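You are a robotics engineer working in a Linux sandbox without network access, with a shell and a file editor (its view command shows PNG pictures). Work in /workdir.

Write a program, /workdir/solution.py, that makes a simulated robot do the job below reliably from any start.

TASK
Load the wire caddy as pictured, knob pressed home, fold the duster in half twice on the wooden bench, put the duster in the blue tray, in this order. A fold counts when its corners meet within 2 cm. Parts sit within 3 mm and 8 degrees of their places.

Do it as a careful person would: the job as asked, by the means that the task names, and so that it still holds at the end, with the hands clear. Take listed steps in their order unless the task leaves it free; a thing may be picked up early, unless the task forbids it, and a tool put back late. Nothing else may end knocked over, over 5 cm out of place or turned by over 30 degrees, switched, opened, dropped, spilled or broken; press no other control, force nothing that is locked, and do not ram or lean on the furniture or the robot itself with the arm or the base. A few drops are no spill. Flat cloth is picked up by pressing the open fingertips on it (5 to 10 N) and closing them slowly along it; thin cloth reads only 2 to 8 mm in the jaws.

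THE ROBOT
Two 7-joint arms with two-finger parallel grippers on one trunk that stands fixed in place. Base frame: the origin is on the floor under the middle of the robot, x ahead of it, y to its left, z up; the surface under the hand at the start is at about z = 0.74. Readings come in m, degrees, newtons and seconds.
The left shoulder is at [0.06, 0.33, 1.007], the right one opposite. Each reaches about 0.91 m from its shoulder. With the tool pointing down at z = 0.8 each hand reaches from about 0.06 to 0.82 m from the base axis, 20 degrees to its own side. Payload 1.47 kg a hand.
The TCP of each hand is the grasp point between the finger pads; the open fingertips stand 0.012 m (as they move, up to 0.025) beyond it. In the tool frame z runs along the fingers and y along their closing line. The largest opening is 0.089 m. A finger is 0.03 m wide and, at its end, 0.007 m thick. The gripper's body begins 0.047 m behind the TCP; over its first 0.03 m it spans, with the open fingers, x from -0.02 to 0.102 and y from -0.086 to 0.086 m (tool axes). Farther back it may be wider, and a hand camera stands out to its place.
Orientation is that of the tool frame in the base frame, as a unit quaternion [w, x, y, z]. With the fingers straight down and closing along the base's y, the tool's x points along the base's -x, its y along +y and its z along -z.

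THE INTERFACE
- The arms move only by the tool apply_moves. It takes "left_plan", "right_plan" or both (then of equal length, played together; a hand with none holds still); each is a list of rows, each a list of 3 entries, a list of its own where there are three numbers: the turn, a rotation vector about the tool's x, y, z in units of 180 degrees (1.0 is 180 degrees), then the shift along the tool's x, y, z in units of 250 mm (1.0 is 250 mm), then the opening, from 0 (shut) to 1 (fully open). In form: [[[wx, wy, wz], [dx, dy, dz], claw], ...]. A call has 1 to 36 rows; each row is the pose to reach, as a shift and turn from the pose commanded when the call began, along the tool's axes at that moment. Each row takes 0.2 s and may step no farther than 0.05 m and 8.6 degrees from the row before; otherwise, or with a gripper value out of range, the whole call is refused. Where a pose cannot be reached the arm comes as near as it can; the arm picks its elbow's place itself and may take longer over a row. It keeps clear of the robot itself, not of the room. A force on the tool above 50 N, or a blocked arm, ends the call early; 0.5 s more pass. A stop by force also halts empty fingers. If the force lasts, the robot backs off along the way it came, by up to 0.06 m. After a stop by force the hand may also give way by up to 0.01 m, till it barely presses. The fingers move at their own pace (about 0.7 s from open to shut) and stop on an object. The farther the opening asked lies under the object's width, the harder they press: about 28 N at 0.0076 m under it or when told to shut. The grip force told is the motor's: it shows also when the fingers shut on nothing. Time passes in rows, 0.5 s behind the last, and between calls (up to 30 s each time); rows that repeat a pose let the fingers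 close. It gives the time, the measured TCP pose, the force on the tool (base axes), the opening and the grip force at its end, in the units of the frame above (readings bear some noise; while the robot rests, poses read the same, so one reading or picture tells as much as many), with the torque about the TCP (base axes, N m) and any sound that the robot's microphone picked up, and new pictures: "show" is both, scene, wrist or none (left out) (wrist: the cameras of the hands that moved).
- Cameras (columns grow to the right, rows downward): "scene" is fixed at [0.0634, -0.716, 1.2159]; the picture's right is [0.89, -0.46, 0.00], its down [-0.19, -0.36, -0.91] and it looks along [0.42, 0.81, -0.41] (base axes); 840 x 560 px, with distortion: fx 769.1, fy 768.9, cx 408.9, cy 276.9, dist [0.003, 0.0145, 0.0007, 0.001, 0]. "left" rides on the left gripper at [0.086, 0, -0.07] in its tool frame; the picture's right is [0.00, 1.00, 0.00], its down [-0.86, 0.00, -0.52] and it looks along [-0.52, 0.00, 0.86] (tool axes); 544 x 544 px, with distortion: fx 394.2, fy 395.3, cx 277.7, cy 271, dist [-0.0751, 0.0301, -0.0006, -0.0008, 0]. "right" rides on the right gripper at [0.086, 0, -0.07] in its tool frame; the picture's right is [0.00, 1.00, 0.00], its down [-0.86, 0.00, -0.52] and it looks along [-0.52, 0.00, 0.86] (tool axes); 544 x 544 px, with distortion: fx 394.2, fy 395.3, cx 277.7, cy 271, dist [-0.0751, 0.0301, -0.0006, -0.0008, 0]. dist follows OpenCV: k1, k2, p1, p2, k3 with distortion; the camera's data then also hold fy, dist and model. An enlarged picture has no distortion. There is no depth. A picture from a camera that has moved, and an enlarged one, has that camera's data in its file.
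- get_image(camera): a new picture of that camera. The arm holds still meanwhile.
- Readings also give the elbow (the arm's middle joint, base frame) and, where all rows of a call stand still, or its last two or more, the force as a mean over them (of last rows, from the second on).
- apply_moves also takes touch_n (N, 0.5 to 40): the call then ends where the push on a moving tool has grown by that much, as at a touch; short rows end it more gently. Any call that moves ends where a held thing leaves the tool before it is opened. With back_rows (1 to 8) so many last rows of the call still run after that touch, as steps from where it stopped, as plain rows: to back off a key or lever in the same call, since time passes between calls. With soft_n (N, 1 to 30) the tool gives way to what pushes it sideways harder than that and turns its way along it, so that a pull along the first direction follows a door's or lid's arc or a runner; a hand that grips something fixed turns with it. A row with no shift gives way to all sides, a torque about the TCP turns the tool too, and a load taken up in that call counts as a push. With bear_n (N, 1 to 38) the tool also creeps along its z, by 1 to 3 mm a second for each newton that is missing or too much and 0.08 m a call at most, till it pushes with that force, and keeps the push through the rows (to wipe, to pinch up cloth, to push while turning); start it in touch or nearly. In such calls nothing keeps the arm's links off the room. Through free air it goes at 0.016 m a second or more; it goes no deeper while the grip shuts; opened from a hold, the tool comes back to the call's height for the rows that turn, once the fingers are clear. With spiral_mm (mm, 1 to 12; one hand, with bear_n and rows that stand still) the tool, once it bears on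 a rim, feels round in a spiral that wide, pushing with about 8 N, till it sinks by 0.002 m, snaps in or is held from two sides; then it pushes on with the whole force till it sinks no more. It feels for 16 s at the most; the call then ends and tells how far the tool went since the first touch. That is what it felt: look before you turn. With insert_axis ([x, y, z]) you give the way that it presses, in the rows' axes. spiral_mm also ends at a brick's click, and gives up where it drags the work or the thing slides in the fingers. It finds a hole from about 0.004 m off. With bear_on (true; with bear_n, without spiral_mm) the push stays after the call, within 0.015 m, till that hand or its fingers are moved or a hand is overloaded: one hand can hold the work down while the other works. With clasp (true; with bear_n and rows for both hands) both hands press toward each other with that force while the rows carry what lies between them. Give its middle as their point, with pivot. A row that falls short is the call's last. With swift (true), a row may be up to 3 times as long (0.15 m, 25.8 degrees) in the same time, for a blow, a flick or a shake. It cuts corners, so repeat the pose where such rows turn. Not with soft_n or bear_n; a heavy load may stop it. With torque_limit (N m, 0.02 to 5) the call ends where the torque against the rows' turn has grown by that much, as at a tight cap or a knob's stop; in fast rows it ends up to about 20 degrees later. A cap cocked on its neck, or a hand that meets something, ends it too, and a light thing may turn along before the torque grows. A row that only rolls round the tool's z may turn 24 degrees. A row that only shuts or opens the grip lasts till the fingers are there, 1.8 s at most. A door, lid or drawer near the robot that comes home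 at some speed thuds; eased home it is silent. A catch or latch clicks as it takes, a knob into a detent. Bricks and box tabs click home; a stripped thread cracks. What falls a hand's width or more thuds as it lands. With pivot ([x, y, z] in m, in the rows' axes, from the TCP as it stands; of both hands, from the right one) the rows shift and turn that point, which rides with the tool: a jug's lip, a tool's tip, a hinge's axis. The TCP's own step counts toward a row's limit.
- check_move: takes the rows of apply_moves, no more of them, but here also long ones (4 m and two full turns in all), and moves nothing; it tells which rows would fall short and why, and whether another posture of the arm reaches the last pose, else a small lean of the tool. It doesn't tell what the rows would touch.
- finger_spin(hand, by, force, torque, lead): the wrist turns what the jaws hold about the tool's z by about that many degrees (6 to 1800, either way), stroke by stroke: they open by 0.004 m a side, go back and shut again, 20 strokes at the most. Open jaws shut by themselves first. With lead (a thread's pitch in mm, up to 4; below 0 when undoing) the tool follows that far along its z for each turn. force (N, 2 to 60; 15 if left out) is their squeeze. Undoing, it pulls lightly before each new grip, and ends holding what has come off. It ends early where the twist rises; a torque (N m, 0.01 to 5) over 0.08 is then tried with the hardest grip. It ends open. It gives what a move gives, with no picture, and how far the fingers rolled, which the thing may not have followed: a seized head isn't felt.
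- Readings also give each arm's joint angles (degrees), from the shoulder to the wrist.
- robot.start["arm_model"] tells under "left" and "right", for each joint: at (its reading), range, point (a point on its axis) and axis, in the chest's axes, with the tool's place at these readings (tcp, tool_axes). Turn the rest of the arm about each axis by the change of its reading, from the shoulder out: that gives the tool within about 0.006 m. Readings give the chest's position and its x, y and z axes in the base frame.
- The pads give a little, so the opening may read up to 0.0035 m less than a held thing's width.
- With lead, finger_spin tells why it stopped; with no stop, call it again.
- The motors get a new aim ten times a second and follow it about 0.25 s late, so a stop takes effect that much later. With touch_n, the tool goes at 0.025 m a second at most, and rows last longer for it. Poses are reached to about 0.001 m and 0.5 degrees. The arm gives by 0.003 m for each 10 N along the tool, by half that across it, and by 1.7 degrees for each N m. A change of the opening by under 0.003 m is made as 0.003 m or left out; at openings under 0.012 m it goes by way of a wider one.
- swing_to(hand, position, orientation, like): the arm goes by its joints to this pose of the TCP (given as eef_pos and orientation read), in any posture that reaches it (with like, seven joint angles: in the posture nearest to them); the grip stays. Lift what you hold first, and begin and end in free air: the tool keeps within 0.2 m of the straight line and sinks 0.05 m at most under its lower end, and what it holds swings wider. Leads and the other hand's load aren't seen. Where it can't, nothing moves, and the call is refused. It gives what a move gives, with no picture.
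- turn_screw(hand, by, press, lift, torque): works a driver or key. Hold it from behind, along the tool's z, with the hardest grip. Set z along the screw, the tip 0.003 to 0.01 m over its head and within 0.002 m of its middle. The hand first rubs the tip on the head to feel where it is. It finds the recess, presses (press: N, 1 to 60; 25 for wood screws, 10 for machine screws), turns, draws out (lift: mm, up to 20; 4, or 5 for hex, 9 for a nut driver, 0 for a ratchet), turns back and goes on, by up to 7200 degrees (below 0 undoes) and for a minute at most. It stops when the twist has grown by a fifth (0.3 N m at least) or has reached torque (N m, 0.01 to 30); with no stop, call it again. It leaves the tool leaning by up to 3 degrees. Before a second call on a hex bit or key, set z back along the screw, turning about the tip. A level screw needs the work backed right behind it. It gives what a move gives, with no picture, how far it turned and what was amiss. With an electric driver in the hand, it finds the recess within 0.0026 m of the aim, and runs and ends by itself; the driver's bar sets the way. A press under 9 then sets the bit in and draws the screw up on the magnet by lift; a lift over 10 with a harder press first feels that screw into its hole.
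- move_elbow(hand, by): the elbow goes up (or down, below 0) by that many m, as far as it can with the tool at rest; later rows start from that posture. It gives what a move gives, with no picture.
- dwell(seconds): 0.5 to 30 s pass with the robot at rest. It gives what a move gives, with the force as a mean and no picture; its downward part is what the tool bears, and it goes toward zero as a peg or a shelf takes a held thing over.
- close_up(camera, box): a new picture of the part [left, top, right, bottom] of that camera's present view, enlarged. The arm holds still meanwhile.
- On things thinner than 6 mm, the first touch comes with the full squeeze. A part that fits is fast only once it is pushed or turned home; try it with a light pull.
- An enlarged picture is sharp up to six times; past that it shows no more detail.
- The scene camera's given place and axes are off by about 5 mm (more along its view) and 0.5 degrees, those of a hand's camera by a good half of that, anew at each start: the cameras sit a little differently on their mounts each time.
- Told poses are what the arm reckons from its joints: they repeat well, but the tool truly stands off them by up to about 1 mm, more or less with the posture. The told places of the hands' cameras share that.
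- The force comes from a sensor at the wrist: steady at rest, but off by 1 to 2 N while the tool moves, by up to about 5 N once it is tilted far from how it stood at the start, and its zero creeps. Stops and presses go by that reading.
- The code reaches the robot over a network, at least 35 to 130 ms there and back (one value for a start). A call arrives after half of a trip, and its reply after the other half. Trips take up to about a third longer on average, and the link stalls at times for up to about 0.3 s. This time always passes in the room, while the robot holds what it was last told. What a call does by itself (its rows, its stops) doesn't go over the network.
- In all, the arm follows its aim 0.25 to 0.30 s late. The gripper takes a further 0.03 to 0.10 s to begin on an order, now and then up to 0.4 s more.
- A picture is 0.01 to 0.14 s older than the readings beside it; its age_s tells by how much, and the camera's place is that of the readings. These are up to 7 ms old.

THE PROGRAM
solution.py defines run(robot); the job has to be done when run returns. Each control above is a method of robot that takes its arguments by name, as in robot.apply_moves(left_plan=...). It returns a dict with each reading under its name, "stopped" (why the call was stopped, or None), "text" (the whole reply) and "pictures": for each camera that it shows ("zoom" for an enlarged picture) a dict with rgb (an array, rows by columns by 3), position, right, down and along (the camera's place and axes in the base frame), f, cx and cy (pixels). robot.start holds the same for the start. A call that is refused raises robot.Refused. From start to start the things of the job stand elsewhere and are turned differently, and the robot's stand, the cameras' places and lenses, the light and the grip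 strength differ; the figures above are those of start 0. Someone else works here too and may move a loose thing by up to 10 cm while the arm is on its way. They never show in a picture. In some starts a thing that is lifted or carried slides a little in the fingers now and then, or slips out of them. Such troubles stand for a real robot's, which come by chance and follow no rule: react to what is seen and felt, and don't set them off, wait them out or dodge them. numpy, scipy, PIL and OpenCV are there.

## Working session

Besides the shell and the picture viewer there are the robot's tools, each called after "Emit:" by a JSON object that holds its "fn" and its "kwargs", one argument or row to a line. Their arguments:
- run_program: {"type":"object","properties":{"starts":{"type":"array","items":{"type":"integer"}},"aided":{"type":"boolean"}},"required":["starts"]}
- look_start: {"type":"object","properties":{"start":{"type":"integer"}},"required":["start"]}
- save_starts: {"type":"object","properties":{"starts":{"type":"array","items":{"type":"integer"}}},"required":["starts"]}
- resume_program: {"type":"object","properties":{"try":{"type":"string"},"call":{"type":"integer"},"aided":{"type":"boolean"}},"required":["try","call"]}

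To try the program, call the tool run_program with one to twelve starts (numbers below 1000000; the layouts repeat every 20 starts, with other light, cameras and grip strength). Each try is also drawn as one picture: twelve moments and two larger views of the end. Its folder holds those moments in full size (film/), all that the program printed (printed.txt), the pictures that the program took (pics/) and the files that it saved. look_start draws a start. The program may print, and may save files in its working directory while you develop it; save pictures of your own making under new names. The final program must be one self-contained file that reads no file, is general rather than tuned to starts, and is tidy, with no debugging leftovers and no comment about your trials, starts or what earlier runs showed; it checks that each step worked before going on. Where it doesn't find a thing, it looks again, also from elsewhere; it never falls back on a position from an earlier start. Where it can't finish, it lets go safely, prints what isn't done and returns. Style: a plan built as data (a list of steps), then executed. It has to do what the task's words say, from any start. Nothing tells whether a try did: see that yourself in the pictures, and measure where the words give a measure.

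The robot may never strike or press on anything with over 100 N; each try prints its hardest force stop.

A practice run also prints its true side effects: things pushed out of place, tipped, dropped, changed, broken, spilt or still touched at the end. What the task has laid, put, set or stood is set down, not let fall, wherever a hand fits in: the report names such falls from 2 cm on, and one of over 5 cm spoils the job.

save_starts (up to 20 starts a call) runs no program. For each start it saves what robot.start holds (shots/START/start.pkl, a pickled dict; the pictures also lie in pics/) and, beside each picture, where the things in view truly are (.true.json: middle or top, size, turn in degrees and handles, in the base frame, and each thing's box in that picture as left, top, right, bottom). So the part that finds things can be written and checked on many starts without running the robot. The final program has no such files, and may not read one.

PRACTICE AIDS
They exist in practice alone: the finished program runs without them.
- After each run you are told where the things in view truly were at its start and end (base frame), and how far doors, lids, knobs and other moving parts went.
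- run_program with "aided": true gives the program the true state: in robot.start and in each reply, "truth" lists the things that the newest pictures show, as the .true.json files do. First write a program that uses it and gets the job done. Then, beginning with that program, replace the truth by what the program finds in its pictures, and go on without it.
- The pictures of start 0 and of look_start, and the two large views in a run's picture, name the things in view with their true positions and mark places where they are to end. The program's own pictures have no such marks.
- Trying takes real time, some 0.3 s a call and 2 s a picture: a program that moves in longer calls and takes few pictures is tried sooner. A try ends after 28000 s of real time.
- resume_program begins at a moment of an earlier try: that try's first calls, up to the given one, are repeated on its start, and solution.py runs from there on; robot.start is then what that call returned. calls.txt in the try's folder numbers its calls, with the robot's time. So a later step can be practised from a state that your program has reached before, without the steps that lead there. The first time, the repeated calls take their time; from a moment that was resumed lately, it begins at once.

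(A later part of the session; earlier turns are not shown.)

Emit:
{"fn": "run_program", "kwargs": {
  "starts": [330,331,332,333,334,335,336,337,338,339],
  "aided": true
}}

```text
start 330: the program ran to its end; ended at 234 s after 119 calls; force stops 0; side effects: none; picture: runs/044_start330/film.png
truly, at the start (base frame, m): wire reel middle [0.359, 0.479, 0.763], turned 135.0 degrees; wire reel middle [0.41, 0.251, 0.76], turned -88.0 degrees; wire reel middle [0.279, 0.477, 0.759], turned 161.0 degrees; wire reel middle [0.408, 0.395, 0.763], turned -90.0 degrees; wire reel middle [0.341, 0.263, 0.763], turned -77.0 degrees; wire reel middle [0.293, 0.404, 0.763], turned -11.0 degrees; top bar middle [0.469, 0.417, 0.758], turned -90.0 degrees; knob middle [0.407, 0.343, 0.759], turned -69.0 degrees; duster middle [0.457, 0.132, 0.758], its own corners [[0.397, 0.146, 0.743], [0.443, 0.068, 0.743], [0.548, 0.047, 0.746], [0.481, 0.271, 0.769]], 46% lying open; wooden bench top [0.645, 0.115, 0.74], turned -90.0 degrees; blue tray top [0.382, -0.254, 0.744], turned -88.0 degrees; wire caddy board middle [0.44, 0.395, 0.748], turned -90.0 degrees; wire caddy leaflet middle [0.714, 0.116, 0.873], turned -91.0 degrees; red plug middle [0.519, 0.576, 0.746], turned -1.0 degrees; wire caddy middle [0.545, 0.395, 0.793], turned -90.0 degrees; red plug middle [0.561, 0.576, 0.746], turned -179.0 degrees
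truly, at the end (base frame, m): wire reel middle [0.545, 0.462, 0.775], turned -80.0 degrees; wire reel middle [0.41, 0.25, 0.76], turned -88.0 degrees; wire reel middle [0.408, 0.395, 0.763], turned -90.0 degrees; wire reel middle [0.341, 0.263, 0.763], turned -77.0 degrees; wire reel middle [0.293, 0.404, 0.763], turned -11.0 degrees; top bar middle [0.469, 0.417, 0.758], turned -90.0 degrees; knob middle [0.545, 0.396, 0.835], turned -74.0 degrees; duster middle [0.457, 0.132, 0.758], its own corners [[0.397, 0.146, 0.743], [0.443, 0.068, 0.743], [0.548, 0.047, 0.746], [0.481, 0.271, 0.769]], 46% lying open; wooden bench top [0.645, 0.115, 0.74], turned -90.0 degrees; blue tray top [0.382, -0.254, 0.744], turned -88.0 degrees; wire caddy middle [0.545, 0.396, 0.793], turned -90.0 degrees; wire caddy board middle [0.44, 0.395, 0.748], turned -90.0 degrees; red plug middle [0.561, 0.576, 0.746], turned -179.0 degrees; red plug middle [0.519, 0.576, 0.746], turned -1.0 degrees; black plug middle [0.636, 0.576, 0.746], turned -179.0 degrees; blue plug middle [0.669, 0.576, 0.746], turned -1.0 degrees
The caddy is loaded, and the duster lies folded in the tray.

start 331: the program ran to its end; ended at 223 s after 107 calls; force stops 0; side effects: none; picture: runs/044_start331/film.png
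truly, at the start (base frame, m): wire reel middle [0.508, 0.379, 0.763], turned -90.0 degrees; wire reel middle [0.508, 0.211, 0.763], turned -90.0 degrees; wire reel middle [0.428, 0.379, 0.763], turned -90.0 degrees; wire reel middle [0.508, 0.295, 0.763], turned -90.0 degrees; wire reel middle [0.415, 0.199, 0.763], turned -2.0 degrees; wire reel middle [0.382, 0.307, 0.76], turned -170.0 degrees; top bar middle [0.578, 0.361, 0.758], turned 99.0 degrees; knob middle [0.452, 0.265, 0.759], turned -135.0 degrees; duster middle [0.56, 0.001, 0.758], its own corners [[0.5, 0.015, 0.743], [0.542, -0.067, 0.743], [0.654, -0.081, 0.743], [0.581, 0.15, 0.746]], 44% lying open; wooden bench top [0.745, 0.015, 0.74], turned -90.0 degrees; blue tray top [0.484, -0.348, 0.744], turned -94.0 degrees
truly, at the end (base frame, m): wire reel middle [0.646, 0.362, 0.775], turned 56.0 degrees; wire reel middle [0.508, 0.211, 0.763], turned -90.0 degrees; wire reel middle [0.428, 0.379, 0.763], turned -90.0 degrees; wire reel middle [0.508, 0.295, 0.763], turned -90.0 degrees; wire reel middle [0.415, 0.199, 0.763], turned -2.0 degrees; wire reel middle [0.382, 0.307, 0.76], turned -170.0 degrees; top bar middle [0.578, 0.361, 0.758], turned 99.0 degrees; knob middle [0.645, 0.296, 0.835], turned 162.0 degrees; duster middle [0.56, 0.001, 0.758], its own corners [[0.5, 0.015, 0.743], [0.542, -0.067, 0.743], [0.654, -0.081, 0.743], [0.581, 0.15, 0.746]], 44% lying open; wooden bench top [0.745, 0.015, 0.74], turned -90.0 degrees; blue tray top [0.484, -0.348, 0.744], turned -94.0 degrees; wire caddy middle [0.645, 0.296, 0.793], turned -90.0 degrees; wire caddy board middle [0.54, 0.295, 0.748], turned -90.0 degrees; red lead middle [0.64, 0.558, 0.743]; black lead middle [0.715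, 0.558, 0.743]; yellow plug middle [0.852, 0.484, 0.746], turned 5.0 degrees
The caddy is loaded, and the duster lies folded in the tray.

start 332: the program ran to its end; ended at 255 s after 113 calls; force stops 0; side effects: none; picture: runs/044_start332/film.png
truly, at the start (base frame, m): wire reel middle [0.508, 0.479, 0.763], turned -90.0 degrees; wire reel middle [0.505, 0.331, 0.763], turned 25.0 degrees; wire reel middle [0.421, 0.525, 0.763], turned -60.0 degrees; wire reel middle [0.508, 0.395, 0.763], turned -90.0 degrees; wire reel middle [0.428, 0.311, 0.763], turned -90.0 degrees; wire reel middle [0.428, 0.395, 0.763], turned -90.0 degrees; top bar middle [0.569, 0.417, 0.758], turned -90.0 degrees; knob middle [0.365, 0.27, 0.75], turned 87.0 degrees; duster middle [0.56, 0.101, 0.758], its own corners [[0.5, 0.115, 0.743], [0.542, 0.033, 0.743], [0.653, 0.019, 0.743], [0.581, 0.25, 0.746]], 44% lying open; wooden bench top [0.745, 0.115, 0.74], turned -90.0 degrees; blue tray top [0.489, -0.25, 0.744], turned -94.0 degrees; wire caddy board middle [0.54, 0.395, 0.748], turned -90.0 degrees; red plug middle [0.619, 0.576, 0.746], turned -1.0 degrees; red plug middle [0.661, 0.576, 0.746], turned -179.0 degrees; wire caddy middle [0.645, 0.395, 0.793], turned -90.0 degrees; red lead middle [0.64, 0.658, 0.743]
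truly, at the end (base frame, m): wire reel middle [0.645, 0.462, 0.775], turned 137.0 degrees; wire reel middle [0.505, 0.331, 0.763], turned 25.0 degrees; wire reel middle [0.421, 0.525, 0.763], turned -60.0 degrees; wire reel middle [0.505, 0.396, 0.763], turned -91.0 degrees; wire reel middle [0.428, 0.311, 0.763], turned -90.0 degrees; wire reel middle [0.428, 0.395, 0.763], turned -90.0 degrees; top bar middle [0.569, 0.417, 0.758], turned -90.0 degrees; knob middle [0.645, 0.396, 0.835], turned -74.0 degrees; duster middle [0.56, 0.101, 0.758], its own corners [[0.5, 0.115, 0.743], [0.542, 0.033, 0.743], [0.653, 0.019, 0.743], [0.581, 0.25, 0.746]], 44% lying open; wooden bench top [0.745, 0.115, 0.74], turned -90.0 degrees; blue tray top [0.489, -0.25, 0.744], turned -94.0 degrees; wire caddy middle [0.645, 0.396, 0.793], turned -90.0 degrees; wire caddy board middle [0.54, 0.395, 0.748], turned -90.0 degrees; red plug middle [0.661, 0.576, 0.746], turned -179.0 degrees; red plug middle [0.619, 0.576, 0.746], turned -1.0 degrees; black plug middle [0.694, 0.576, 0.746], turned -1.0 degrees
The caddy is loaded, and the duster lies folded in the tray.

start 333: the program ran to its end; ended at 267 s after 139 calls; force stops 0; side effects: none; picture: runs/044_start333/film.png
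truly, at the start (base frame, m): wire reel middle [0.44, 0.487, 0.763], turned 103.0 degrees; wire reel middle [0.445, 0.281, 0.763], turned -180.0 degrees; wire reel middle [0.38, 0.263, 0.763], turned -171.0 degrees; wire reel middle [0.458, 0.395, 0.763], turned -90.0 degrees; wire reel middle [0.351, 0.335, 0.763], turned -176.0 degrees; wire reel middle [0.344, 0.404, 0.763], turned 12.0 degrees; top bar middle [0.519, 0.417, 0.758], turned -90.0 degrees; knob middle [0.471, 0.329, 0.759], turned 116.0 degrees; duster middle [0.51, 0.101, 0.758], its own corners [[0.45, 0.115, 0.743], [0.492, 0.033, 0.743], [0.603, 0.019, 0.743], [0.531, 0.25, 0.746]], 44% lying open; wooden bench top [0.695, 0.115, 0.74], turned -90.0 degrees; blue tray top [0.441, -0.257, 0.744], turned -87.0 degrees; wire caddy board middle [0.49, 0.395, 0.748], turned -90.0 degrees; wire caddy middle [0.595, 0.395, 0.793], turned -90.0 degrees; red plug middle [0.569, 0.576, 0.746], turned -1.0 degrees; red plug middle [0.611, 0.576, 0.746], turned -179.0 degrees; blue tray middle [0.441, -0.257, 0.752], turned -87.0 degrees
truly, at the end (base frame, m): wire reel middle [0.595, 0.462, 0.775], turned -90.0 degrees; wire reel middle [0.445, 0.281, 0.763], turned -180.0 degrees; wire reel middle [0.38, 0.263, 0.763], turned -171.0 degrees; wire reel middle [0.458, 0.395, 0.763], turned -90.0 degrees; wire reel middle [0.351, 0.335, 0.763], turned -176.0 degrees; wire reel middle [0.344, 0.404, 0.763], turned 12.0 degrees; top bar middle [0.519, 0.417, 0.758], turned -90.0 degrees; knob middle [0.595, 0.396, 0.835], turned 164.0 degrees; duster middle [0.51, 0.101, 0.758], its own corners [[0.45, 0.115, 0.743], [0.492, 0.033, 0.743], [0.603, 0.019, 0.743], [0.531, 0.25, 0.746]], 44% lying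 open; wooden bench top [0.695, 0.115, 0.74], turned -90.0 degrees; blue tray top [0.441, -0.257, 0.744], turned -87.0 degrees; wire caddy middle [0.595, 0.396, 0.793], turned -90.0 degrees; wire caddy board middle [0.49, 0.395, 0.748], turned -90.0 degrees; red lead middle [0.59, 0.658, 0.743]; black lead middle [0.665, 0.658, 0.743]; blue lead middle [0.74, 0.663, 0.743]
The caddy is loaded, and the duster lies folded in the tray.

start 334: the program ran to its end; ended at 349 s after 181 calls; force stops 0; side effects: patch yellow b was pushed out of place; picture: runs/044_start334/film.png
truly, at the start (base frame, m): wire reel middle [0.458, 0.429, 0.763], turned -90.0 degrees; wire reel middle [0.458, 0.261, 0.763], turned -90.0 degrees; wire reel middle [0.524, 0.225, 0.763], turned 174.0 degrees; wire reel middle [0.458, 0.345, 0.763], turned -90.0 degrees; wire reel middle [0.36, 0.247, 0.763], turned -124.0 degrees; wire reel middle [0.379, 0.396, 0.763], turned 151.0 degrees; top bar middle [0.519, 0.367, 0.758], turned -90.0 degrees; knob middle [0.472, 0.505, 0.75], turned 12.0 degrees; duster middle [0.51, 0.051, 0.758], its own corners [[0.45, 0.065, 0.743], [0.492, -0.017, 0.743], [0.603, -0.031, 0.743], [0.531, 0.2, 0.746]], 44% lying open; wooden bench top [0.695, 0.065, 0.74], turned -90.0 degrees; wire caddy leaflet middle [0.763, 0.07, 0.873], turned -90.0 degrees; wire caddy board middle [0.49, 0.345, 0.748], turned -90.0 degrees; blue tray middle [0.422, -0.309, 0.752], turned -90.0 degrees; wire caddy middle [0.595, 0.345, 0.793], turned -90.0 degrees
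truly, at the end (base frame, m): wire reel middle [0.594, 0.411, 0.775], turned 30.0 degrees; wire reel middle [0.458, 0.261, 0.763], turned -90.0 degrees; wire reel middle [0.524, 0.225, 0.763], turned 174.0 degrees; wire reel middle [0.458, 0.345, 0.763], turned -90.0 degrees; wire reel middle [0.36, 0.247, 0.763], turned -124.0 degrees; wire reel middle [0.379, 0.396, 0.763], turned 151.0 degrees; top bar middle [0.519, 0.367, 0.758], turned -90.0 degrees; knob middle [0.511, 0.402, 0.773], turned -91.0 degrees; duster middle [0.51, 0.051, 0.758], its own corners [[0.45, 0.065, 0.743], [0.492, -0.017, 0.743], [0.603, -0.031, 0.743], [0.531, 0.2, 0.746]], 44% lying open; wooden bench top [0.695, 0.065, 0.74], turned -90.0 degrees; blue tray top [0.422, -0.309, 0.744], turned -90.0 degrees; wire caddy board middle [0.49, 0.345, 0.748], turned -90.0 degrees; red plug middle [0.569, 0.526, 0.746], turned -1.0 degrees; wire caddy middle [0.595, 0.345, 0.793], turned -90.0 degrees; black plug middle [0.644, 0.526, 0.746], turned -1.0 degrees; red lead middle [0.59, 0.608, 0.743]
Stopped, because the left hand was stopped on its way (stopped in row 3 (left hand): the arm was blocked; the commanded pose is now the measured one). Not done: knob on the middle post.

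start 335: the program ran to its end; ended at 355 s after 189 calls; force stops 0; side effects: none; picture: runs/044_start335/film.png
truly, at the start (base frame, m): wire reel middle [0.395, 0.406, 0.763], turned -33.0 degrees; wire reel middle [0.437, 0.177, 0.763], turned 165.0 degrees; wire reel middle [0.296, 0.385, 0.763], turned -137.0 degrees; wire reel middle [0.408, 0.295, 0.763], turned -90.0 degrees; wire reel middle [0.279, 0.177, 0.76], turned 52.0 degrees; wire reel middle [0.367, 0.148, 0.759], turned 96.0 degrees; top bar middle [0.47, 0.369, 0.758], turned 81.0 degrees; knob middle [0.352, 0.203, 0.759], turned 69.0 degrees; duster middle [0.46, 0.001, 0.758], its own corners [[0.4, 0.015, 0.743], [0.442, -0.067, 0.743], [0.554, -0.081, 0.743], [0.481, 0.15, 0.746]], 44% lying open; wooden bench top [0.645, 0.015, 0.74], turned -90.0 degrees; blue tray top [0.398, -0.336, 0.744], turned -82.0 degrees; red plug middle [0.519, 0.476, 0.746], turned -1.0 degrees; red plug middle [0.561, 0.476, 0.746], turned -179.0 degrees; red lead middle [0.54, 0.558, 0.743]; black plug middle [0.594, 0.476, 0.746], turned -1.0 degrees; wire caddy board middle [0.44, 0.295, 0.748], turned -90.0 degrees
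truly, at the end (base frame, m): wire reel middle [0.544, 0.362, 0.775], turned -53.0 degrees; wire reel middle [0.437, 0.177, 0.763], turned 165.0 degrees; wire reel middle [0.296, 0.385, 0.763], turned -137.0 degrees; wire reel middle [0.408, 0.295, 0.763], turned -90.0 degrees; wire reel middle [0.279, 0.177, 0.759], turned 52.0 degrees; wire reel middle [0.367, 0.148, 0.759], turned 96.0 degrees; top bar middle [0.471, 0.37, 0.758], turned 81.0 degrees; knob middle [0.493, 0.367, 0.761], turned 81.0 degrees; duster middle [0.46, 0.001, 0.758], its own corners [[0.4, 0.015, 0.743], [0.442, -0.067, 0.743], [0.554, -0.081, 0.743], [0.481, 0.15, 0.746]], 44% lying open; wooden bench top [0.645, 0.015, 0.74], turned -90.0 degrees; blue tray top [0.398, -0.336, 0.744], turned -82.0 degrees; red plug middle [0.519, 0.476, 0.746], turned -1.0 degrees; wire caddy board middle [0.44, 0.295, 0.748], turned -90.0 degrees; red plug middle [0.561, 0.476, 0.746], turned -179.0 degrees; red lead middle [0.54, 0.558, 0.743]; wire caddy middle [0.544, 0.296, 0.793], turned -90.0 degrees
Stopped, because the fingers met something beside the knob. Not done: knob on the middle post.

start 336: the program ran to its end; ended at 299 s after 146 calls; force stops 0; side effects: none; picture: runs/044_start336/film.png
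truly, at the start (base frame, m): wire reel middle [0.413, 0.399, 0.763], turned 27.0 degrees; wire reel middle [0.408, 0.211, 0.763], turned -90.0 degrees; wire reel middle [0.296, 0.421, 0.763], turned 31.0 degrees; wire reel middle [0.408, 0.295, 0.763], turned -90.0 degrees; wire reel middle [0.299, 0.178, 0.763], turned 179.0 degrees; wire reel middle [0.304, 0.275, 0.763], turned 57.0 degrees; top bar middle [0.469, 0.317, 0.758], turned -90.0 degrees; knob middle [0.469, 0.187, 0.759], turned -90.0 degrees; duster middle [0.46, 0.001, 0.758], its own corners [[0.4, 0.015, 0.743], [0.442, -0.067, 0.743], [0.553, -0.081, 0.743], [0.481, 0.15, 0.746]], 44% lying open; wooden bench top [0.645, 0.015, 0.74], turned -90.0 degrees; blue tray top [0.404, -0.377, 0.744], turned -90.0 degrees; wire caddy leaflet middle [0.717, 0.006, 0.873], turned -91.0 degrees; wire caddy board middle [0.44, 0.295, 0.748], turned -90.0 degrees; wire caddy middle [0.545, 0.295, 0.793], turned -90.0 degrees; red plug middle [0.519, 0.476, 0.746], turned -1.0 degrees; red plug middle [0.561, 0.476, 0.746], turned -179.0 degrees
truly, at the end (base frame, m): wire reel middle [0.545, 0.361, 0.775], turned -122.0 degrees; wire reel middle [0.408, 0.211, 0.763], turned -90.0 degrees; wire reel middle [0.296, 0.421, 0.763], turned 30.0 degrees; wire reel middle [0.408, 0.295, 0.763], turned -90.0 degrees; wire reel middle [0.299, 0.178, 0.763], turned 179.0 degrees; wire reel middle [0.304, 0.275, 0.763], turned 57.0 degrees; top bar middle [0.469, 0.317, 0.758], turned -90.0 degrees; knob middle [0.545, 0.295, 0.835], turned -71.0 degrees; duster middle [0.46, 0.001, 0.758], its own corners [[0.4, 0.015, 0.743], [0.442, -0.067, 0.743], [0.553, -0.081, 0.743], [0.481, 0.15, 0.746]], 44% lying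 open; wooden bench top [0.645, 0.015, 0.74], turned -90.0 degrees; blue tray top [0.404, -0.377, 0.744], turned -90.0 degrees; wire caddy middle [0.545, 0.295, 0.793], turned -90.0 degrees; wire caddy board middle [0.44, 0.295, 0.748], turned -90.0 degrees; red plug middle [0.561, 0.476, 0.746], turned -179.0 degrees; red plug middle [0.519, 0.476, 0.746], turned -1.0 degrees; black plug middle [0.594, 0.476, 0.746], turned -1.0 degrees
The caddy is loaded, and the duster lies folded in the tray.

start 337: the program ran to its end; ended at 309 s after 159 calls; force stops 0; side effects: patch yellow b was pushed out of place; picture: runs/044_start337/film.png
truly, at the start (base frame, m): wire reel middle [0.458, 0.479, 0.763], turned -90.0 degrees; wire reel middle [0.458, 0.311, 0.763], turned -90.0 degrees; wire reel middle [0.393, 0.492, 0.763], turned 8.0 degrees; wire reel middle [0.458, 0.395, 0.763], turned -90.0 degrees; wire reel middle [0.362, 0.276, 0.763], turned -57.0 degrees; wire reel middle [0.372, 0.422, 0.763], turned -177.0 degrees; top bar middle [0.519, 0.417, 0.758], turned -90.0 degrees; knob middle [0.41, 0.377, 0.759], turned -175.0 degrees; duster middle [0.51, 0.101, 0.758], its own corners [[0.45, 0.115, 0.743], [0.492, 0.033, 0.743], [0.603, 0.019, 0.743], [0.531, 0.25, 0.746]], 44% lying open; wooden bench top [0.695, 0.115, 0.74], turned -90.0 degrees; blue tray top [0.445, -0.254, 0.744], turned -90.0 degrees; wire caddy board middle [0.49, 0.395, 0.748], turned -90.0 degrees; red plug middle [0.569, 0.576, 0.746], turned -1.0 degrees; wire caddy leaflet middle [0.772, 0.147, 0.873], turned -89.0 degrees; blue tray middle [0.445, -0.254, 0.752], turned -90.0 degrees; wire caddy middle [0.595, 0.395, 0.793], turned -90.0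 degrees
truly, at the end (base frame, m): wire reel middle [0.595, 0.462, 0.775], turned -118.0 degrees; wire reel middle [0.458, 0.311, 0.763], turned -90.0 degrees; wire reel middle [0.393, 0.492, 0.763], turned 8.0 degrees; wire reel middle [0.458, 0.395, 0.763], turned -90.0 degrees; wire reel middle [0.362, 0.276, 0.763], turned -57.0 degrees; wire reel middle [0.372, 0.422, 0.763], turned -177.0 degrees; top bar middle [0.519, 0.417, 0.758], turned -90.0 degrees; knob middle [0.595, 0.396, 0.835], turned -106.0 degrees; duster middle [0.51, 0.101, 0.758], its own corners [[0.45, 0.115, 0.743], [0.492, 0.033, 0.743], [0.603, 0.019, 0.743], [0.531, 0.25, 0.746]], 44% lying open; wooden bench top [0.695, 0.115, 0.74], turned -90.0 degrees; blue tray top [0.445, -0.254, 0.744], turned -90.0 degrees; wire caddy middle [0.595, 0.396, 0.793], turned -90.0 degrees; wire caddy board middle [0.49, 0.395, 0.748], turned -90.0 degrees; red plug middle [0.611, 0.576, 0.746], turned -179.0 degrees; black plug middle [0.644, 0.576, 0.746], turned -1.0 degrees; black plug middle [0.686, 0.576, 0.746], turned -179.0 degrees
The caddy is loaded, and the duster lies folded in the tray.

start 338: the program ran to its end; ended at 190 s after 94 calls; force stops 0; side effects: none; picture: runs/044_start338/film.png
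truly, at the start (base frame, m): wire reel middle [0.458, 0.479, 0.763], turned -90.0 degrees; wire reel middle [0.456, 0.291, 0.763], turned -94.0 degrees; wire reel middle [0.378, 0.479, 0.763], turned -90.0 degrees; wire reel middle [0.458, 0.395, 0.763], turned -90.0 degrees; wire reel middle [0.347, 0.319, 0.763], turned 169.0 degrees; wire reel middle [0.341, 0.406, 0.763], turned 24.0 degrees; top bar middle [0.519, 0.417, 0.758], turned -90.0 degrees; knob middle [0.508, 0.306, 0.759], turned -46.0 degrees; duster middle [0.51, 0.101, 0.758], its own corners [[0.45, 0.115, 0.743], [0.492, 0.033, 0.743], [0.603, 0.019, 0.743], [0.531, 0.25, 0.746]], 44% lying open; wooden bench top [0.695, 0.115, 0.74], turned -90.0 degrees; blue tray top [0.437, -0.26, 0.744], turned -81.0 degrees; wire caddy board middle [0.49, 0.395, 0.748], turned -90.0 degrees; wire caddy middle [0.595, 0.395, 0.793], turned -90.0 degrees; red plug middle [0.569, 0.576, 0.746], turned -1.0 degrees; red plug middle [0.611, 0.576, 0.746], turned -179.0 degrees; black plug middle [0.644, 0.576, 0.746], turned -1.0 degrees
truly, at the end (base frame, m): wire reel middle [0.595, 0.462, 0.775], turned 85.0 degrees; wire reel middle [0.456, 0.291, 0.763], turned -94.0 degrees; wire reel middle [0.458, 0.395, 0.763], turned -90.0 degrees; wire reel middle [0.347, 0.319, 0.763], turned 169.0 degrees; wire reel middle [0.341, 0.406, 0.763], turned 24.0 degrees; top bar middle [0.519, 0.417, 0.758], turned -90.0 degrees; knob middle [0.595, 0.396, 0.835], turned -55.0 degrees; duster middle [0.51, 0.101, 0.758], its own corners [[0.45, 0.115, 0.743], [0.492, 0.033, 0.743], [0.603, 0.019, 0.743], [0.531, 0.25, 0.746]], 44% lying open; wooden bench top [0.695, 0.115, 0.74], turned -90.0 degrees; blue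 tray top [0.437, -0.26, 0.744], turned -81.0 degrees; wire caddy middle [0.595, 0.396, 0.793], turned -90.0 degrees; wire caddy board middle [0.49, 0.395, 0.748], turned -90.0 degrees; blue plug middle [0.753, 0.574, 0.746], turned 177.0 degrees; red lead middle [0.59, 0.658, 0.743]; black lead middle [0.665, 0.658, 0.743]; wire caddy leaflet middle [0.768, 0.119, 0.873], turned -92.0 degrees
The caddy is loaded, and the duster lies folded in the tray.

start 339: the program ran to its end; ended at 214 s after 104 calls; force stops 0; side effects: none; picture: runs/044_start339/film.png
truly, at the start (base frame, m): wire reel middle [0.508, 0.529, 0.763], turned -90.0 degrees; wire reel middle [0.494, 0.346, 0.763], turned -52.0 degrees; wire reel middle [0.404, 0.561, 0.763], turned -5.0 degrees; wire reel middle [0.48, 0.459, 0.763], turned 161.0 degrees; wire reel middle [0.427, 0.385, 0.763], turned 79.0 degrees; wire reel middle [0.399, 0.461, 0.763], turned 36.0 degrees; top bar middle [0.569, 0.467, 0.758], turned -90.0 degrees; knob middle [0.513, 0.603, 0.75], turned -1.0 degrees; duster middle [0.56, 0.151, 0.758], its own corners [[0.5, 0.165, 0.743], [0.542, 0.083, 0.743], [0.653, 0.069, 0.743], [0.581, 0.3, 0.746]], 44% lying open; wooden bench top [0.745, 0.165, 0.74], turned -90.0 degrees; blue tray top [0.49, -0.195, 0.744], turned -97.0 degrees; wire caddy board middle [0.54, 0.445, 0.748], turned -90.0 degrees; blue tray middle [0.49, -0.195, 0.752], turned -97.0 degrees; red plug middle [0.619, 0.626, 0.746], turned -1.0 degrees; wire caddy middle [0.645, 0.445, 0.793], turned -90.0 degrees
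truly, at the end (base frame, m): wire reel middle [0.646, 0.513, 0.775], turned 38.0 degrees; wire reel middle [0.494, 0.346, 0.763], turned -52.0 degrees; wire reel middle [0.48, 0.459, 0.763], turned 161.0 degrees; wire reel middle [0.427, 0.385, 0.763], turned 79.0 degrees; wire reel middle [0.399, 0.461, 0.763], turned 36.0 degrees; top bar middle [0.569, 0.467, 0.758], turned -90.0 degrees; knob middle [0.645, 0.446, 0.835], turned 166.0 degrees; duster middle [0.56, 0.151, 0.758], its own corners [[0.5, 0.165, 0.743], [0.542, 0.083, 0.743], [0.653, 0.069, 0.743], [0.581, 0.3, 0.746]], 44% lying open; wooden bench top [0.745, 0.165, 0.74], turned -90.0 degrees; blue tray top [0.49, -0.195, 0.744], turned -97.0 degrees; wire caddy middle [0.645, 0.446, 0.793], turned -90.0 degrees; wire caddy board middle [0.54, 0.445, 0.748], turned -90.0 degrees; red plug middle [0.661, 0.626, 0.746], turned -179.0 degrees; red plug middle [0.619, 0.626, 0.746], turned -1.0 degrees; black plug middle [0.694, 0.626, 0.746], turned -1.0 degrees; red lead middle [0.64, 0.708, 0.743]
The caddy is loaded, and the duster lies folded in the tray.
```

```bash
cd /workdir/dev; for s in 334 335; do echo "#### $s"; tac /workdir/runs/044_start$s/log.txt | sed '/FAR/q' | tac | grep -E "FAR|find purple|best_grip|!! |take knob|set_down|caddy|=== END|stopped|OFF|SWING" | grep -v FAILED| cut -c1-200 | head -52; done
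```

```text
#### 334
 150.4 FAR [0.7647, 0.5179, 0.785] 0.7293
 157.3    SWING l <330.0 470.5 1020.0 y-150 l-0.3,0.1> F[0.0, 0.1, 0.2] w33.5 J50,-65,-47,134,-42,98  
 159.8 find purple V21 None 
 165.1 find purple V22 None 
 167.8 find purple V23 None 
 171.3 find purple V24 (810.9 486.7 749.9 h43.6 l-65.6,-55.7) err [-0.1 -1.3 -0.1] tilt 90 r0.60
 171.3 best_grip knob -> <802.7 492.1 771.2 y-50 l1.6,-7.8>
 177.4 find purple V25 <811.4 488.2 749.9 y-101 l69.4,56.9> err [ 0.4  0.2 -0.1] tilt 90 r0.66
 177.4 best_grip knob -> <803.4 493.8 771.2 y-51 l1.6,-7.8>
 180.0      OFF left <800.0 493.1 795.9 y-51 l1.6,-7.8> [156.2 -74.7 -141.5 34.8 -39.3 70.1 127.2] 
 182.7      OFF left <803.4 493.8 771.2 y-51 l1.6,-7.8> [155.5 -76.3 -141.6 36.5 -40.2 67.2 127.8] 
 182.7 !! take SETBACK the fingers met something beside the knob
 186.3      OFF left <789.3 490.5 890.0 y-51 l1.5,-8.1> [154.7 -66.4 -138 36 -39.3 77.5 127.4] 
 190.8    SWING l <329.6 470.1 1020.1 y-150 l0.1,-0.1> F[-0.2, -0.2, 0.0] w48.0 J50,-65,-47,135,-42,98  
 193.2 caddy (594.8 345.1 750.3 h90.1 l-0.2,0.0) [[0.595 0.345 0.793]]
 195.6 find purple V27 None 
 200.9 find purple V28 None 
 203.5 find purple V29 None 
 207.2 find purple V30 (809.1 484.0 750.2 h46.3 l-62.9,-58.8) err [ 1.1 -1.   0.2] tilt 90 r0.61
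 207.2 best_grip knob -> <800.7 489.3 771.4 y-47 l1.6,-7.8>
 212.9 find purple V31 <808.8 485.6 750.2 y-99 l67.5,59.2> err [0.8 0.6 0.2] tilt 90 r0.63
 212.9 best_grip knob -> <800.6 491.0 771.5 y-49 l1.6,-7.8>
 217.1      OFF left <800.6 491.0 771.5 y-49 l1.6,-7.8> [152.3 -80.1 -125.4 35.7 -57.1 71 133.1] 
 217.1 !! take SETBACK the fingers met something beside the knob
 220.6      OFF left <791.4 487.7 890.0 y-49 l1.4,-8.2> [151.3 -70 -121.9 35.9 -54.6 81.1 132.6] 
 224.8    SWING l <329.8 470.2 1019.8 y-150 l-0.1,-0.0> F[-0.3, -0.3, -0.1] w47.6 J49,-65,-47,135,-42,98  
 228.0 caddy (594.8 345.1 750.3 h90.1 l-0.2,0.0) [[0.595 0.345 0.793]]
 230.6 find purple V33 None 
 235.7 find purple V34 None 
 239.3 find purple V35 None 
 243.7 find purple V36 (808.9 484.5 750.1 h47.0 l-62.1,-60.3) err [ 0.9 -0.5  0.1] tilt 90 r0.60
 243.7 best_grip knob -> <800.4 489.6 771.3 y-46 l1.6,-7.8>
 249.5 find purple V37 <808.8 485.4 750.2 y-99 l67.4,59.3> err [0.8 0.4 0.2] tilt 90 r0.65
 249.5 best_grip knob -> <800.6 490.8 771.4 y-49 l1.6,-7.8>
 254.2      OFF left <800.6 490.8 771.4 y-49 l1.6,-7.8> [152.5 -80.1 -125.4 35.4 -56.9 71.3 133.1] 
 254.2 !! take SETBACK the fingers met something beside the knob
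 258.3      OFF left <790.9 487.8 890.0 y-49 l1.8,-7.7> [151 -69.7 -122 36.4 -54.7 81.2 132.8] 
 262.5    SWING l <330.0 469.3 1020.2 y-150 l-0.1,0.2> F[-0.2, -0.1, -0.1] w48.4 J49,-64,-47,134,-42,97  
 265.1 caddy (594.8 345.1 750.3 h90.1 l-0.2,0.0) [[0.595 0.345 0.793]]
 267.7 find purple V39 None 
 273.1 find purple V40 None 
 275.7 find purple V41 None 
 279.4 find purple V42 (809.2 485.0 750.1 h46.4 l-62.8,-58.7) err [ 1.2 -0.   0.1] tilt 90 r0.61
 279.4 best_grip knob -> <800.7 490.2 771.3 y-47 l1.6,-7.8>
 285.2 find purple V43 <808.6 485.4 749.9 y-99 l67.2,59.3> err [ 0.6  0.4 -0.1] tilt 90 r0.66
 285.2 best_grip knob -> <800.4 490.8 771.2 y-49 l1.6,-7.8>
 289.5      OFF left <800.4 490.8 771.2 y-49 l1.6,-7.8> [153 -80.5 -125.5 34.1 -56.6 71.7 132.8] 
 289.5 !! take SETBACK the fingers met something beside the knob
 292.9      OFF left <791.3 489.0 890.0 y-48 l1.7,-7.8> [151.6 -69.9 -122.2 35.6 -54.5 81.6 132.9] 
 297.1    SWING l <330.1 469.2 1020.2 y-150 l0.2,-0.2> F[-0.1, -0.2, 0.4] w48.0 J49,-64,-47,135,-42,97  
 299.6 caddy (594.8 345.1 750.3 h90.1 l-0.2,0.0) [[0.595 0.345 0.793]]
 302.1 find purple V45 None 
#### 335
 118.0 FAR [0.803, 0.4308, 0.785] 0.7498
 128.3    SWING l <329.8 470.1 1020.0 y-150 l-0.0,0.1> F[0.1, 0.1, 0.1] w34.4 J50,-65,-47,134,-42,98  
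 130.8 find purple V17 None 
 135.2 find purple V18 None 
 138.1 find purple V19 None 
 141.7 find purple V20 None 
 144.3 find purple V21 <807.3 477.7 752.2 y175 l9.4,-12.0> err [ 2.3 -0.3  4.2] tilt 180 r0.76
 144.3 best_grip knob -> <805.2 479.0 772.8 y-144 l2.9,-14.7>
 148.2 find purple V22 <806.2 478.0 751.2 y177 l-0.8,-0.1> err [1.2 0.  3.2] tilt 180 r0.84
 148.2 best_grip knob -> <804.1 479.4 771.7 y-144 l2.9,-14.7>
 152.5    mv l <803.2 479.4 778.7 y-144 l3.0,-14.9> F[0.1, -0.1, 1.3] w34.4 J145,-73,-127,53,-58,57 {'touch_n': 5} stopped in row 5 (left hand): the force on the tool changed by as much as was asked; 
 152.5 !! take SETBACK the fingers met something beside the knob
 160.8    SWING l <330.3 469.9 1019.9 y-150 l-0.2,-0.2> F[0.1, -0.2, 0.1] w48.5 J50,-66,-47,134,-42,98  
 163.4 caddy (545.9 296.1 751.0 h90.1 l-0.1,-0.2) [[0.545 0.296 0.793]]
 166.1 find purple V24 None 
 171.4 find purple V25 None 
 174.2 find purple V26 None 
 177.8 find purple V27 None 
 179.7 find purple V28 <807.8 477.8 752.0 y176 l9.7,-12.9> err [ 2.8 -0.2  4. ] tilt 180 r0.74
 179.7 best_grip knob -> <805.8 479.1 772.6 y-144 l2.9,-14.7>
 183.1 find purple V29 <805.8 477.8 750.8 y176 l-0.9,0.5> err [ 0.8 -0.2  2.8] tilt 180 r0.83
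 183.1 best_grip knob -> <803.7 479.1 771.4 y-144 l2.9,-14.7>
 187.1    mv l <803.0 478.8 779.2 y-144 l2.9,-14.8> F[0.3, -0.1, 0.6] w34.4 J141,-81,-109,52,-77,66 {'touch_n': 5} stopped in row 5 (left hand): the force on the tool changed by as much as was asked; 
 187.1 !! take SETBACK the fingers met something beside the knob
 194.8    SWING l <329.9 470.1 1020.2 y-150 l-0.1,0.1> F[0.2, -0.1, 0.0] w48.1 J50,-65,-47,134,-42,98  
 197.2 caddy (545.9 296.1 751.0 h90.1 l-0.1,-0.2) [[0.545 0.296 0.793]]
 199.6 find purple V31 None 
 204.3 find purple V32 None 
 207.2 find purple V33 None 
 210.7 find purple V34 None 
 212.6 find purple V35 <808.0 477.0 750.7 y-179 l5.6,-13.5> err [ 3.  -1.   2.7] tilt 180 r0.76
 212.6 best_grip knob -> <806.0 478.3 771.3 y-144 l2.9,-14.7>
 216.3 find purple V36 <806.1 477.5 750.4 y-176 l-0.8,-0.3> err [ 1.1 -0.5  2.4] tilt 180 r0.83
 216.3 best_grip knob -> <804.7 477.3 771.1 y-169 l2.9,-14.7>
 219.8 find purple V37 <806.5 476.6 750.7 y-176 l-0.4,0.4> err [ 1.5 -1.4  2.7] tilt 180 r0.86
 219.8 best_grip knob -> <805.1 476.3 771.4 y-169 l2.9,-14.7>
 228.0 take knob -> (-3.7 0.0 20.0 h7.6 l-0.4,-15.1)
 231.6    mv l <650.0 445.5 890.4 y153 l-22.2,-9.0> F[0.0, -0.2, 0.0] w19.6 J106,-80,-86,90,-61,78  stopped in row 8 (left hand): the arm was blocked (forearm on something outside); the comm
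 233.3    mv l <636.7 429.2 887.7 y148 l-23.5,-8.3> F[0.3, 0.0, 0.3] w19.6 J105,-81,-85,94,-61,77 {'touch_n': 3} stopped in row 6 (left hand): the arm was blocked (forearm on something outside); the c
 235.9    mv l <635.8 428.3 889.4 y148 l-23.3,-8.3> F[0.2, -0.1, 0.4] w34.0 J105,-80,-85,94,-61,77  stopped in row 2 (left hand): the arm was blocked; the commanded pose is now the measured 
 235.9 set_down knob -> None
 235.9 best_grip knob -> <636.5 422.9 779.5 y-90 l0.0,0.0>
 240.3 find purple V38 <613.2 353.0 750.3 y-180 l-2.6,0.5> err [0.2 2.  2.3] tilt 180 r0.76
 240.3 best_grip knob -> <613.2 357.0 772.7 y-90 l0.0,0.0>
 243.2 find purple V39 <613.0 351.4 749.9 y-180 l-1.4,-0.1> err [-0.   0.4  1.9] tilt 180 r0.77
 243.2 best_grip knob -> <613.0 355.4 772.4 y-90 l0.0,0.0>
 247.6    mv l <614.4 355.2 774.2 y-90 l-0.2,0.3> F[1.6, -0.2, 0.9] w33.7 J123,-59,-112,103,-62,64 {'touch_n': 5} stopped in row 5 (left hand): the force on the tool changed by as much as was asked; t
 252.0 take knob -> (-3.7 0.0 24.3 h89.9 l0.2,-1.5)
 255.9    mv l <529.6 372.3 890.5 y-157 l-24.2,-0.5> F[-0.1, -0.3, 0.2] w18.5 J92,-74,-84,116,-52,76  stopped in row 11 (left hand): the arm was blocked; the commanded pose is now the measured
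 257.2    mv l <525.1 368.9 888.6 y-161 l-24.9,-0.5> F[0.3, -0.2, 0.2] w18.5 J91,-75,-84,117,-52,75 {'touch_n': 3} stopped in row 3 (left hand): the arm was blocked; the commanded pose is now the meas
 260.2    mv l <522.1 366.1 890.6 y-162 l-25.3,-0.0> F[0.2, -0.4, 0.1] w33.7 J91,-75,-83,117,-51,76  stopped in row 2 (left hand): the arm was blocked (forearm on something outside); the comm
 260.2 set_down knob -> None
```

```bash
cd /workdir/runs; for f in 03[3-9]*/log.txt 04[0-2]*/log.txt; do awk -v f=$f '/SWING/ && $1>10 {print f, substr(prev,1,100); print f, substr($0,1,110)} {prev=$0}' $f; done | head -60; grep -h SWING 042*/log.txt | awk '$1<10' | grep -o " [lr] <.*" | sed 's/F\[.*\]//' | sort | uniq -c | sort -rn | head -30
```

```text
036_start220/log.txt   96.8    mv r <331.5 -470.2 1020.3 y170 l0.5,0.2> F[0.0, 0.0, -0.1] w35.7 J121,37,-156  
036_start220/log.txt  100.5    SWING r <331.1 -470.0 1021.1 y170 l0.5,0.1> F[0.3, 0.6, 0.0] w35.7 J-2,-36,-19  
036_start220/log.txt  103.6    mv l <361.7 117.1 1096.1 y180 l0.3,-21.2> F[-0.1, 0.3, -0.4] w88.8 J49,-34,-3  
036_start220/log.txt  104.5    SWING l <361.5 117.3 1095.9 y180 l0.3,-21.1> F[-0.5, 0.1, 0.0] w88.8 J44,-34,0  
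036_start220/log.txt  128.5    mv l <297.1 115.7 1095.9 y-180 l-0.1,-21.4> F[0.0, 0.4, -0.1] w88.3 J52,-43,0  
036_start220/log.txt  130.3    SWING l <297.2 115.3 1095.9 y-180 l-0.1,-21.4> F[0.1, 0.6, -0.2] w88.3 J39,-43,9  
036_start220/log.txt  166.2    mv r <333.0 -196.0 1095.1 y-180 l0.1,-20.9> F[0.0, 0.2, 0.1] w88.8 J-126,50,168  
036_start220/log.txt  170.8    SWING r <332.4 -196.1 1094.2 y-180 l0.1,-20.9> F[0.1, 0.3, 0.0] w88.8 J24,-50,6  
036_start222/log.txt   99.7    mv r <330.6 -470.4 1020.4 y170 l0.1,-0.4> F[-0.4, 0.5, 0.4] w36.4 J59,-75,-47  
036_start222/log.txt  101.8    SWING r <331.0 -470.8 1020.6 y170 l0.1,-0.2> F[0.0, -0.1, 0.1] w36.4 J-2,-36,-19  
036_start223/log.txt  101.1    mv r <329.2 -468.9 1022.0 y170 l-0.2,-0.1> F[-0.5, 0.0, -0.1] w36.1 J52,-68,-47  
036_start223/log.txt  103.1    SWING r <329.2 -469.0 1022.2 y170 l-0.1,-0.1> F[-0.1, 0.0, 0.3] w36.1 J-3,-37,-18  
036_start225/log.txt   99.7    mv r <330.2 -469.4 1019.7 y170 l0.2,0.1> F[0.4, 0.3, -0.1] w35.9 J61,-77,-47  
036_start225/log.txt  101.8    SWING r <330.3 -469.5 1019.9 y170 l0.4,0.2> F[0.1, 0.0, -0.3] w35.9 J-1,-36,-20  
036_start225/log.txt  104.8    mv l <460.5 -26.1 1096.3 y180 l0.1,-21.4> F[0.1, -0.7, 0.0] w88.8 J61,0,-13  
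036_start225/log.txt  106.3    SWING l <460.5 -26.0 1096.2 y-180 l0.0,-21.5> F[-0.1, -0.6, -0.3] w88.8 J61,-1,-13  
036_start225/log.txt  134.8    mv l <402.4 -21.8 1096.4 y180 l-0.2,-21.3> F[-0.1, 0.2, 0.0] w88.8 J70,-9,-16  
036_start225/log.txt  136.4    SWING l <402.5 -21.7 1096.0 y180 l-0.2,-21.2> F[0.4, 0.1, -0.6] w88.8 J35,-9,16  
036_start226/log.txt   96.1    mv r <330.1 -470.2 1020.6 y170 l0.2,-0.0> F[-0.2, -0.2, 0.4] w36.4 J122,38,-156  
036_start226/log.txt   99.8    SWING r <330.2 -470.5 1021.4 y170 l-0.0,-0.1> F[0.0, 0.4, 0.2] w36.4 J-2,-37,-19  
036_start226/log.txt  102.9    mv l <363.2 114.9 1096.6 y-180 l0.2,-21.1> F[0.6, -0.5, -0.1] w88.8 J45,-33,-1  
036_start226/log.txt  103.8    SWING l <363.2 115.1 1096.5 y-180 l0.2,-21.2> F[0.8, -0.7, 0.0] w88.8 J43,-33,0  
036_start226/log.txt  127.2    mv l <301.4 116.4 1096.4 y180 l0.1,-21.0> F[0.6, -0.4, -0.1] w88.8 J53,-42,0  
036_start226/log.txt  128.5    SWING l <301.7 116.5 1096.4 y180 l0.2,-21.0> F[0.7, -0.3, -0.2] w88.8 J39,-43,9  
036_start226/log.txt  164.8    mv r <326.4 -190.5 1096.2 y180 l-0.0,-21.4> F[0.6, 0.5, 0.2] w88.8 J-124,51,169  
036_start226/log.txt  168.8    SWING r <326.4 -190.9 1096.3 y180 l-0.1,-21.6> F[0.6, 0.2, 0.7] w88.8 J19,-51,10  
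036_start227/log.txt  196.4    mv r <487.0 -206.4 1097.1 y-180 l0.2,-21.0> F[0.3, -0.4, -0.2] w88.4 J59,-27,-32  
036_start227/log.txt  197.9    SWING r <487.2 -206.7 1097.5 y-180 l0.2,-20.9> F[0.2, 0.0, -0.5] w88.4 J23,-22,-3  
036_start228/log.txt  100.0    mv r <329.2 -469.8 1020.2 y170 l0.0,0.3> F[-0.1, -0.4, -0.4] w35.9 J122,38,-156  
036_start228/log.txt  104.4    SWING r <329.7 -469.6 1019.5 y170 l-0.1,0.2> F[-0.2, -0.1, -0.1] w35.9 J-1,-37,-20  
036_start228/log.txt  107.5    mv l <409.7 108.1 1096.5 y180 l-0.0,-21.2> F[-0.3, 0.1, -0.4] w88.9 J50,-26,-8  
036_start228/log.txt  108.6    SWING l <409.9 108.2 1096.3 y180 l-0.3,-21.3> F[0.0, 0.3, -0.2] w88.9 J45,-26,-4  
036_start228/log.txt  137.4    mv l <345.4 107.5 1096.3 y-180 l0.0,-21.1> F[-0.1, 0.4, -1.1] w88.9 J55,-35,-5  
036_start228/log.txt  138.5    SWING l <345.6 107.3 1096.6 y-180 l0.2,-21.0> F[-0.4, 0.4, -0.2] w88.9 J43,-35,2  
036_start228/log.txt  177.2    mv r <388.5 -216.2 1096.5 y-180 l0.4,-21.1> F[0.3, -0.8, 0.3] w88.9 J-129,44,162  
036_start228/log.txt  181.5    SWING r <389.0 -216.7 1096.3 y-180 l0.5,-20.9> F[0.3, -0.8, 0.3] w88.9 J12,-42,7  
036_start229/log.txt  103.0    mv l <409.1 -35.7 1095.9 y180 l0.2,-21.2> F[-0.3, 0.1, -0.2] w88.4 J153,20,-111  
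036_start229/log.txt  106.6    SWING l <409.0 -35.8 1095.8 y180 l0.1,-21.4> F[-0.8, 0.4, 0.3] w88.4 J33,-6,18  
036_start230/log.txt  130.9    mv l <362.9 63.8 1095.8 y180 l0.3,-21.3> F[0.0, 0.7, 0.4] w88.7 J57,-26,-6  
036_start230/log.txt  132.1    SWING l <363.2 64.0 1096.1 y180 l0.3,-21.3> F[0.0, 0.3, 0.1] w88.7 J38,-26,8  
036_start230/log.txt  155.9    mv l <301.6 61.9 1096.1 y180 l-0.1,-21.4> F[-0.1, 0.1, 0.2] w88.7 J48,-33,7  
036_start230/log.txt  156.9    SWING l <301.2 61.4 1095.9 y180 l-0.1,-21.4> F[0.0, 0.4, 0.2] w88.7 J38,-34,14  
036_start236/log.txt   97.1    mv r <331.4 -470.0 1019.9 y170 l0.1,0.1> F[0.0, 0.5, 0.4] w36.3 J46,-62,-46  
036_start236/log.txt   98.9    SWING r <331.7 -470.0 1020.2 y170 l0.1,-0.0> F[-0.2, 0.2, 0.4] w36.3 J-2,-36,-19  
037_start240/log.txt   95.1    mv r <330.2 -470.4 1020.7 y170 l0.3,-0.0> F[0.2, -0.2, -0.2] w36.3 J122,38,-157  
037_start240/log.txt   98.7    SWING r <330.4 -470.1 1020.9 y170 l0.5,0.1> F[0.0, 0.2, 0.0] w36.3 J-2,-36,-19  
037_start240/log.txt  124.6    mv l <298.6 118.7 1095.7 y-180 l-0.1,-21.2> F[-0.4, -0.2, 0.0] w88.9 J55,-43,-1  
037_start240/log.txt  125.7    SWING l <298.8 118.6 1095.6 y-180 l0.0,-21.2> F[-0.2, 0.0, 0.1] w88.9 J39,-44,9  
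037_start240/log.txt  449.3    mv r <329.3 -468.9 1019.6 y170 l-0.1,0.0> F[-0.5, 0.3, 0.3] w36.1 J122,38,-157  
037_start240/log.txt  453.2    SWING r <329.5 -468.4 1019.8 y170 l-0.1,0.0> F[-0.5, 0.5, 0.4] w36.1 J-2,-37,-19  
037_start240/log.txt  483.9    mv l <306.4 118.0 1095.7 y180 l-0.2,-21.2> F[-0.2, -0.1, 0.0] w88.9 J55,-42,-2  
037_start240/log.txt  485.0    SWING l <306.2 118.0 1096.3 y180 l-0.1,-21.1> F[-0.2, 0.1, 0.4] w88.9 J38,-42,8  
037_start240/log.txt  521.2    mv r <331.6 -194.5 1096.1 y-180 l0.0,-21.4> F[-0.1, 0.5, 0.4] w88.4 J-126,51,169  
037_start240/log.txt  525.5    SWING r <331.8 -194.2 1095.8 y-180 l0.2,-21.3> F[-0.2, 0.2, 0.4] w88.4 J23,-50,7  
037_start242/log.txt   97.1    mv r <329.6 -469.5 1018.3 y170 l0.2,0.1> F[-0.2, 0.2, -0.3] w35.7 J58,-74,-47  
037_start242/log.txt   99.1    SWING r <329.5 -469.4 1017.7 y170 l0.2,0.1> F[-0.2, -0.5, -0.2] w35.7 J-1,-37,-20  
037_start242/log.txt  484.6    mv r <329.3 -469.5 1019.0 y170 l0.2,-0.1> F[-0.9, 0.2, -0.5] w36.0 J49,-65,-47  
037_start242/log.txt  486.5    SWING r <329.2 -469.8 1019.3 y170 l0.5,0.2> F[-0.5, 0.1, -0.6] w36.0 J-1,-37,-19  
037_start243/log.txt   98.9    mv r <330.8 -470.6 1017.7 y170 l0.1,0.2> F[0.0, 0.1, 0.2] w36.1 J53,-69,-48  
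037_start243/log.txt  101.8    SWING r <330.6 -470.2 1018.3 y170 l0.2,0.2> F[0.3, 0.1, 0.2] w36.1 J-1,-36,-20  
      1  r <534.7 -330.8 1128.0 y-180 l0.0,-23.2>  w88.8 J20,-19,-17  
      1  r <534.7 -330.1 1127.7 y180 l0.2,-23.0>  w88.8 J20,-19,-17  
      1  r <534.7 -330.1 1127.5 y180 l-0.0,-23.2>  w88.8 J20,-19,-16  
      1  r <534.6 -330.2 1128.0 y-180 l0.0,-23.2>  w88.7 J20,-19,-16  
      1  r <534.5 -329.8 1127.7 y-180 l-0.1,-23.1>  w88.8 J20,-19,-16  
      1  r <534.4 -330.6 1127.1 y-180 l-0.1,-23.3>  w88.8 J21,-19,-17  
      1  r <534.3 -330.0 1127.8 y-180 l0.0,-23.2>  w88.9 J20,-19,-16  
      1  r <534.3 -329.8 1127.6 y180 l-0.0,-23.1>  w89.0 J20,-19,-17  
      1  r <534.2 -330.2 1127.6 y-180 l0.3,-23.1>  w88.9 J20,-19,-17  
      1  r <534.2 -329.8 1127.3 y-180 l0.2,-23.1>  w88.9 J21,-19,-17  
      1  r <534.0 -330.4 1127.9 y180 l-0.0,-23.1>  w88.8 J20,-19,-16  
      1  r <534.0 -330.3 1127.4 y-180 l0.0,-23.1>  w88.7 J-23,-19,19  
      1  l <510.5 384.7 1128.3 y-90 l23.3,0.1>  w88.8 J-12,-4,16  
      1  l <510.4 384.4 1128.1 y-90 l23.2,0.1>  w89.0 J-10,-4,15  
      1  l <510.4 384.2 1127.6 y-90 l23.3,-0.1>  w88.9 J-11,-4,16  
      1  l <510.3 383.9 1127.4 y-90 l23.3,-0.1>  w88.8 J-12,-4,16  
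      1  l <510.2 383.7 1127.6 y-90 l23.4,-0.1>  w88.8 J-11,-4,15  
      1  l <510.1 384.6 1128.3 y-90 l23.0,-0.0>  w88.8 J-14,-4,18  
      1  l <510.1 384.2 1127.7 y-90 l23.2,-0.2>  w88.9 J-11,-4,15  
      1  l <510.1 384.2 1127.3 y-90 l23.0,-0.0>  w88.8 J-11,-4,16  
      1  l <510.0 384.3 1127.6 y-90 l23.2,-0.1>  w88.9 J-11,-4,15  
      1  l <510.0 384.0 1127.5 y-90 l23.4,0.1>  w88.8 J-13,-4,17  
      1  l <509.9 384.2 1128.1 y-90 l23.1,0.2>  w88.7 J-14,-4,18  
      1  l <509.8 384.2 1127.8 y-90 l23.2,0.2>  w88.7 J-2,-4,7  
```

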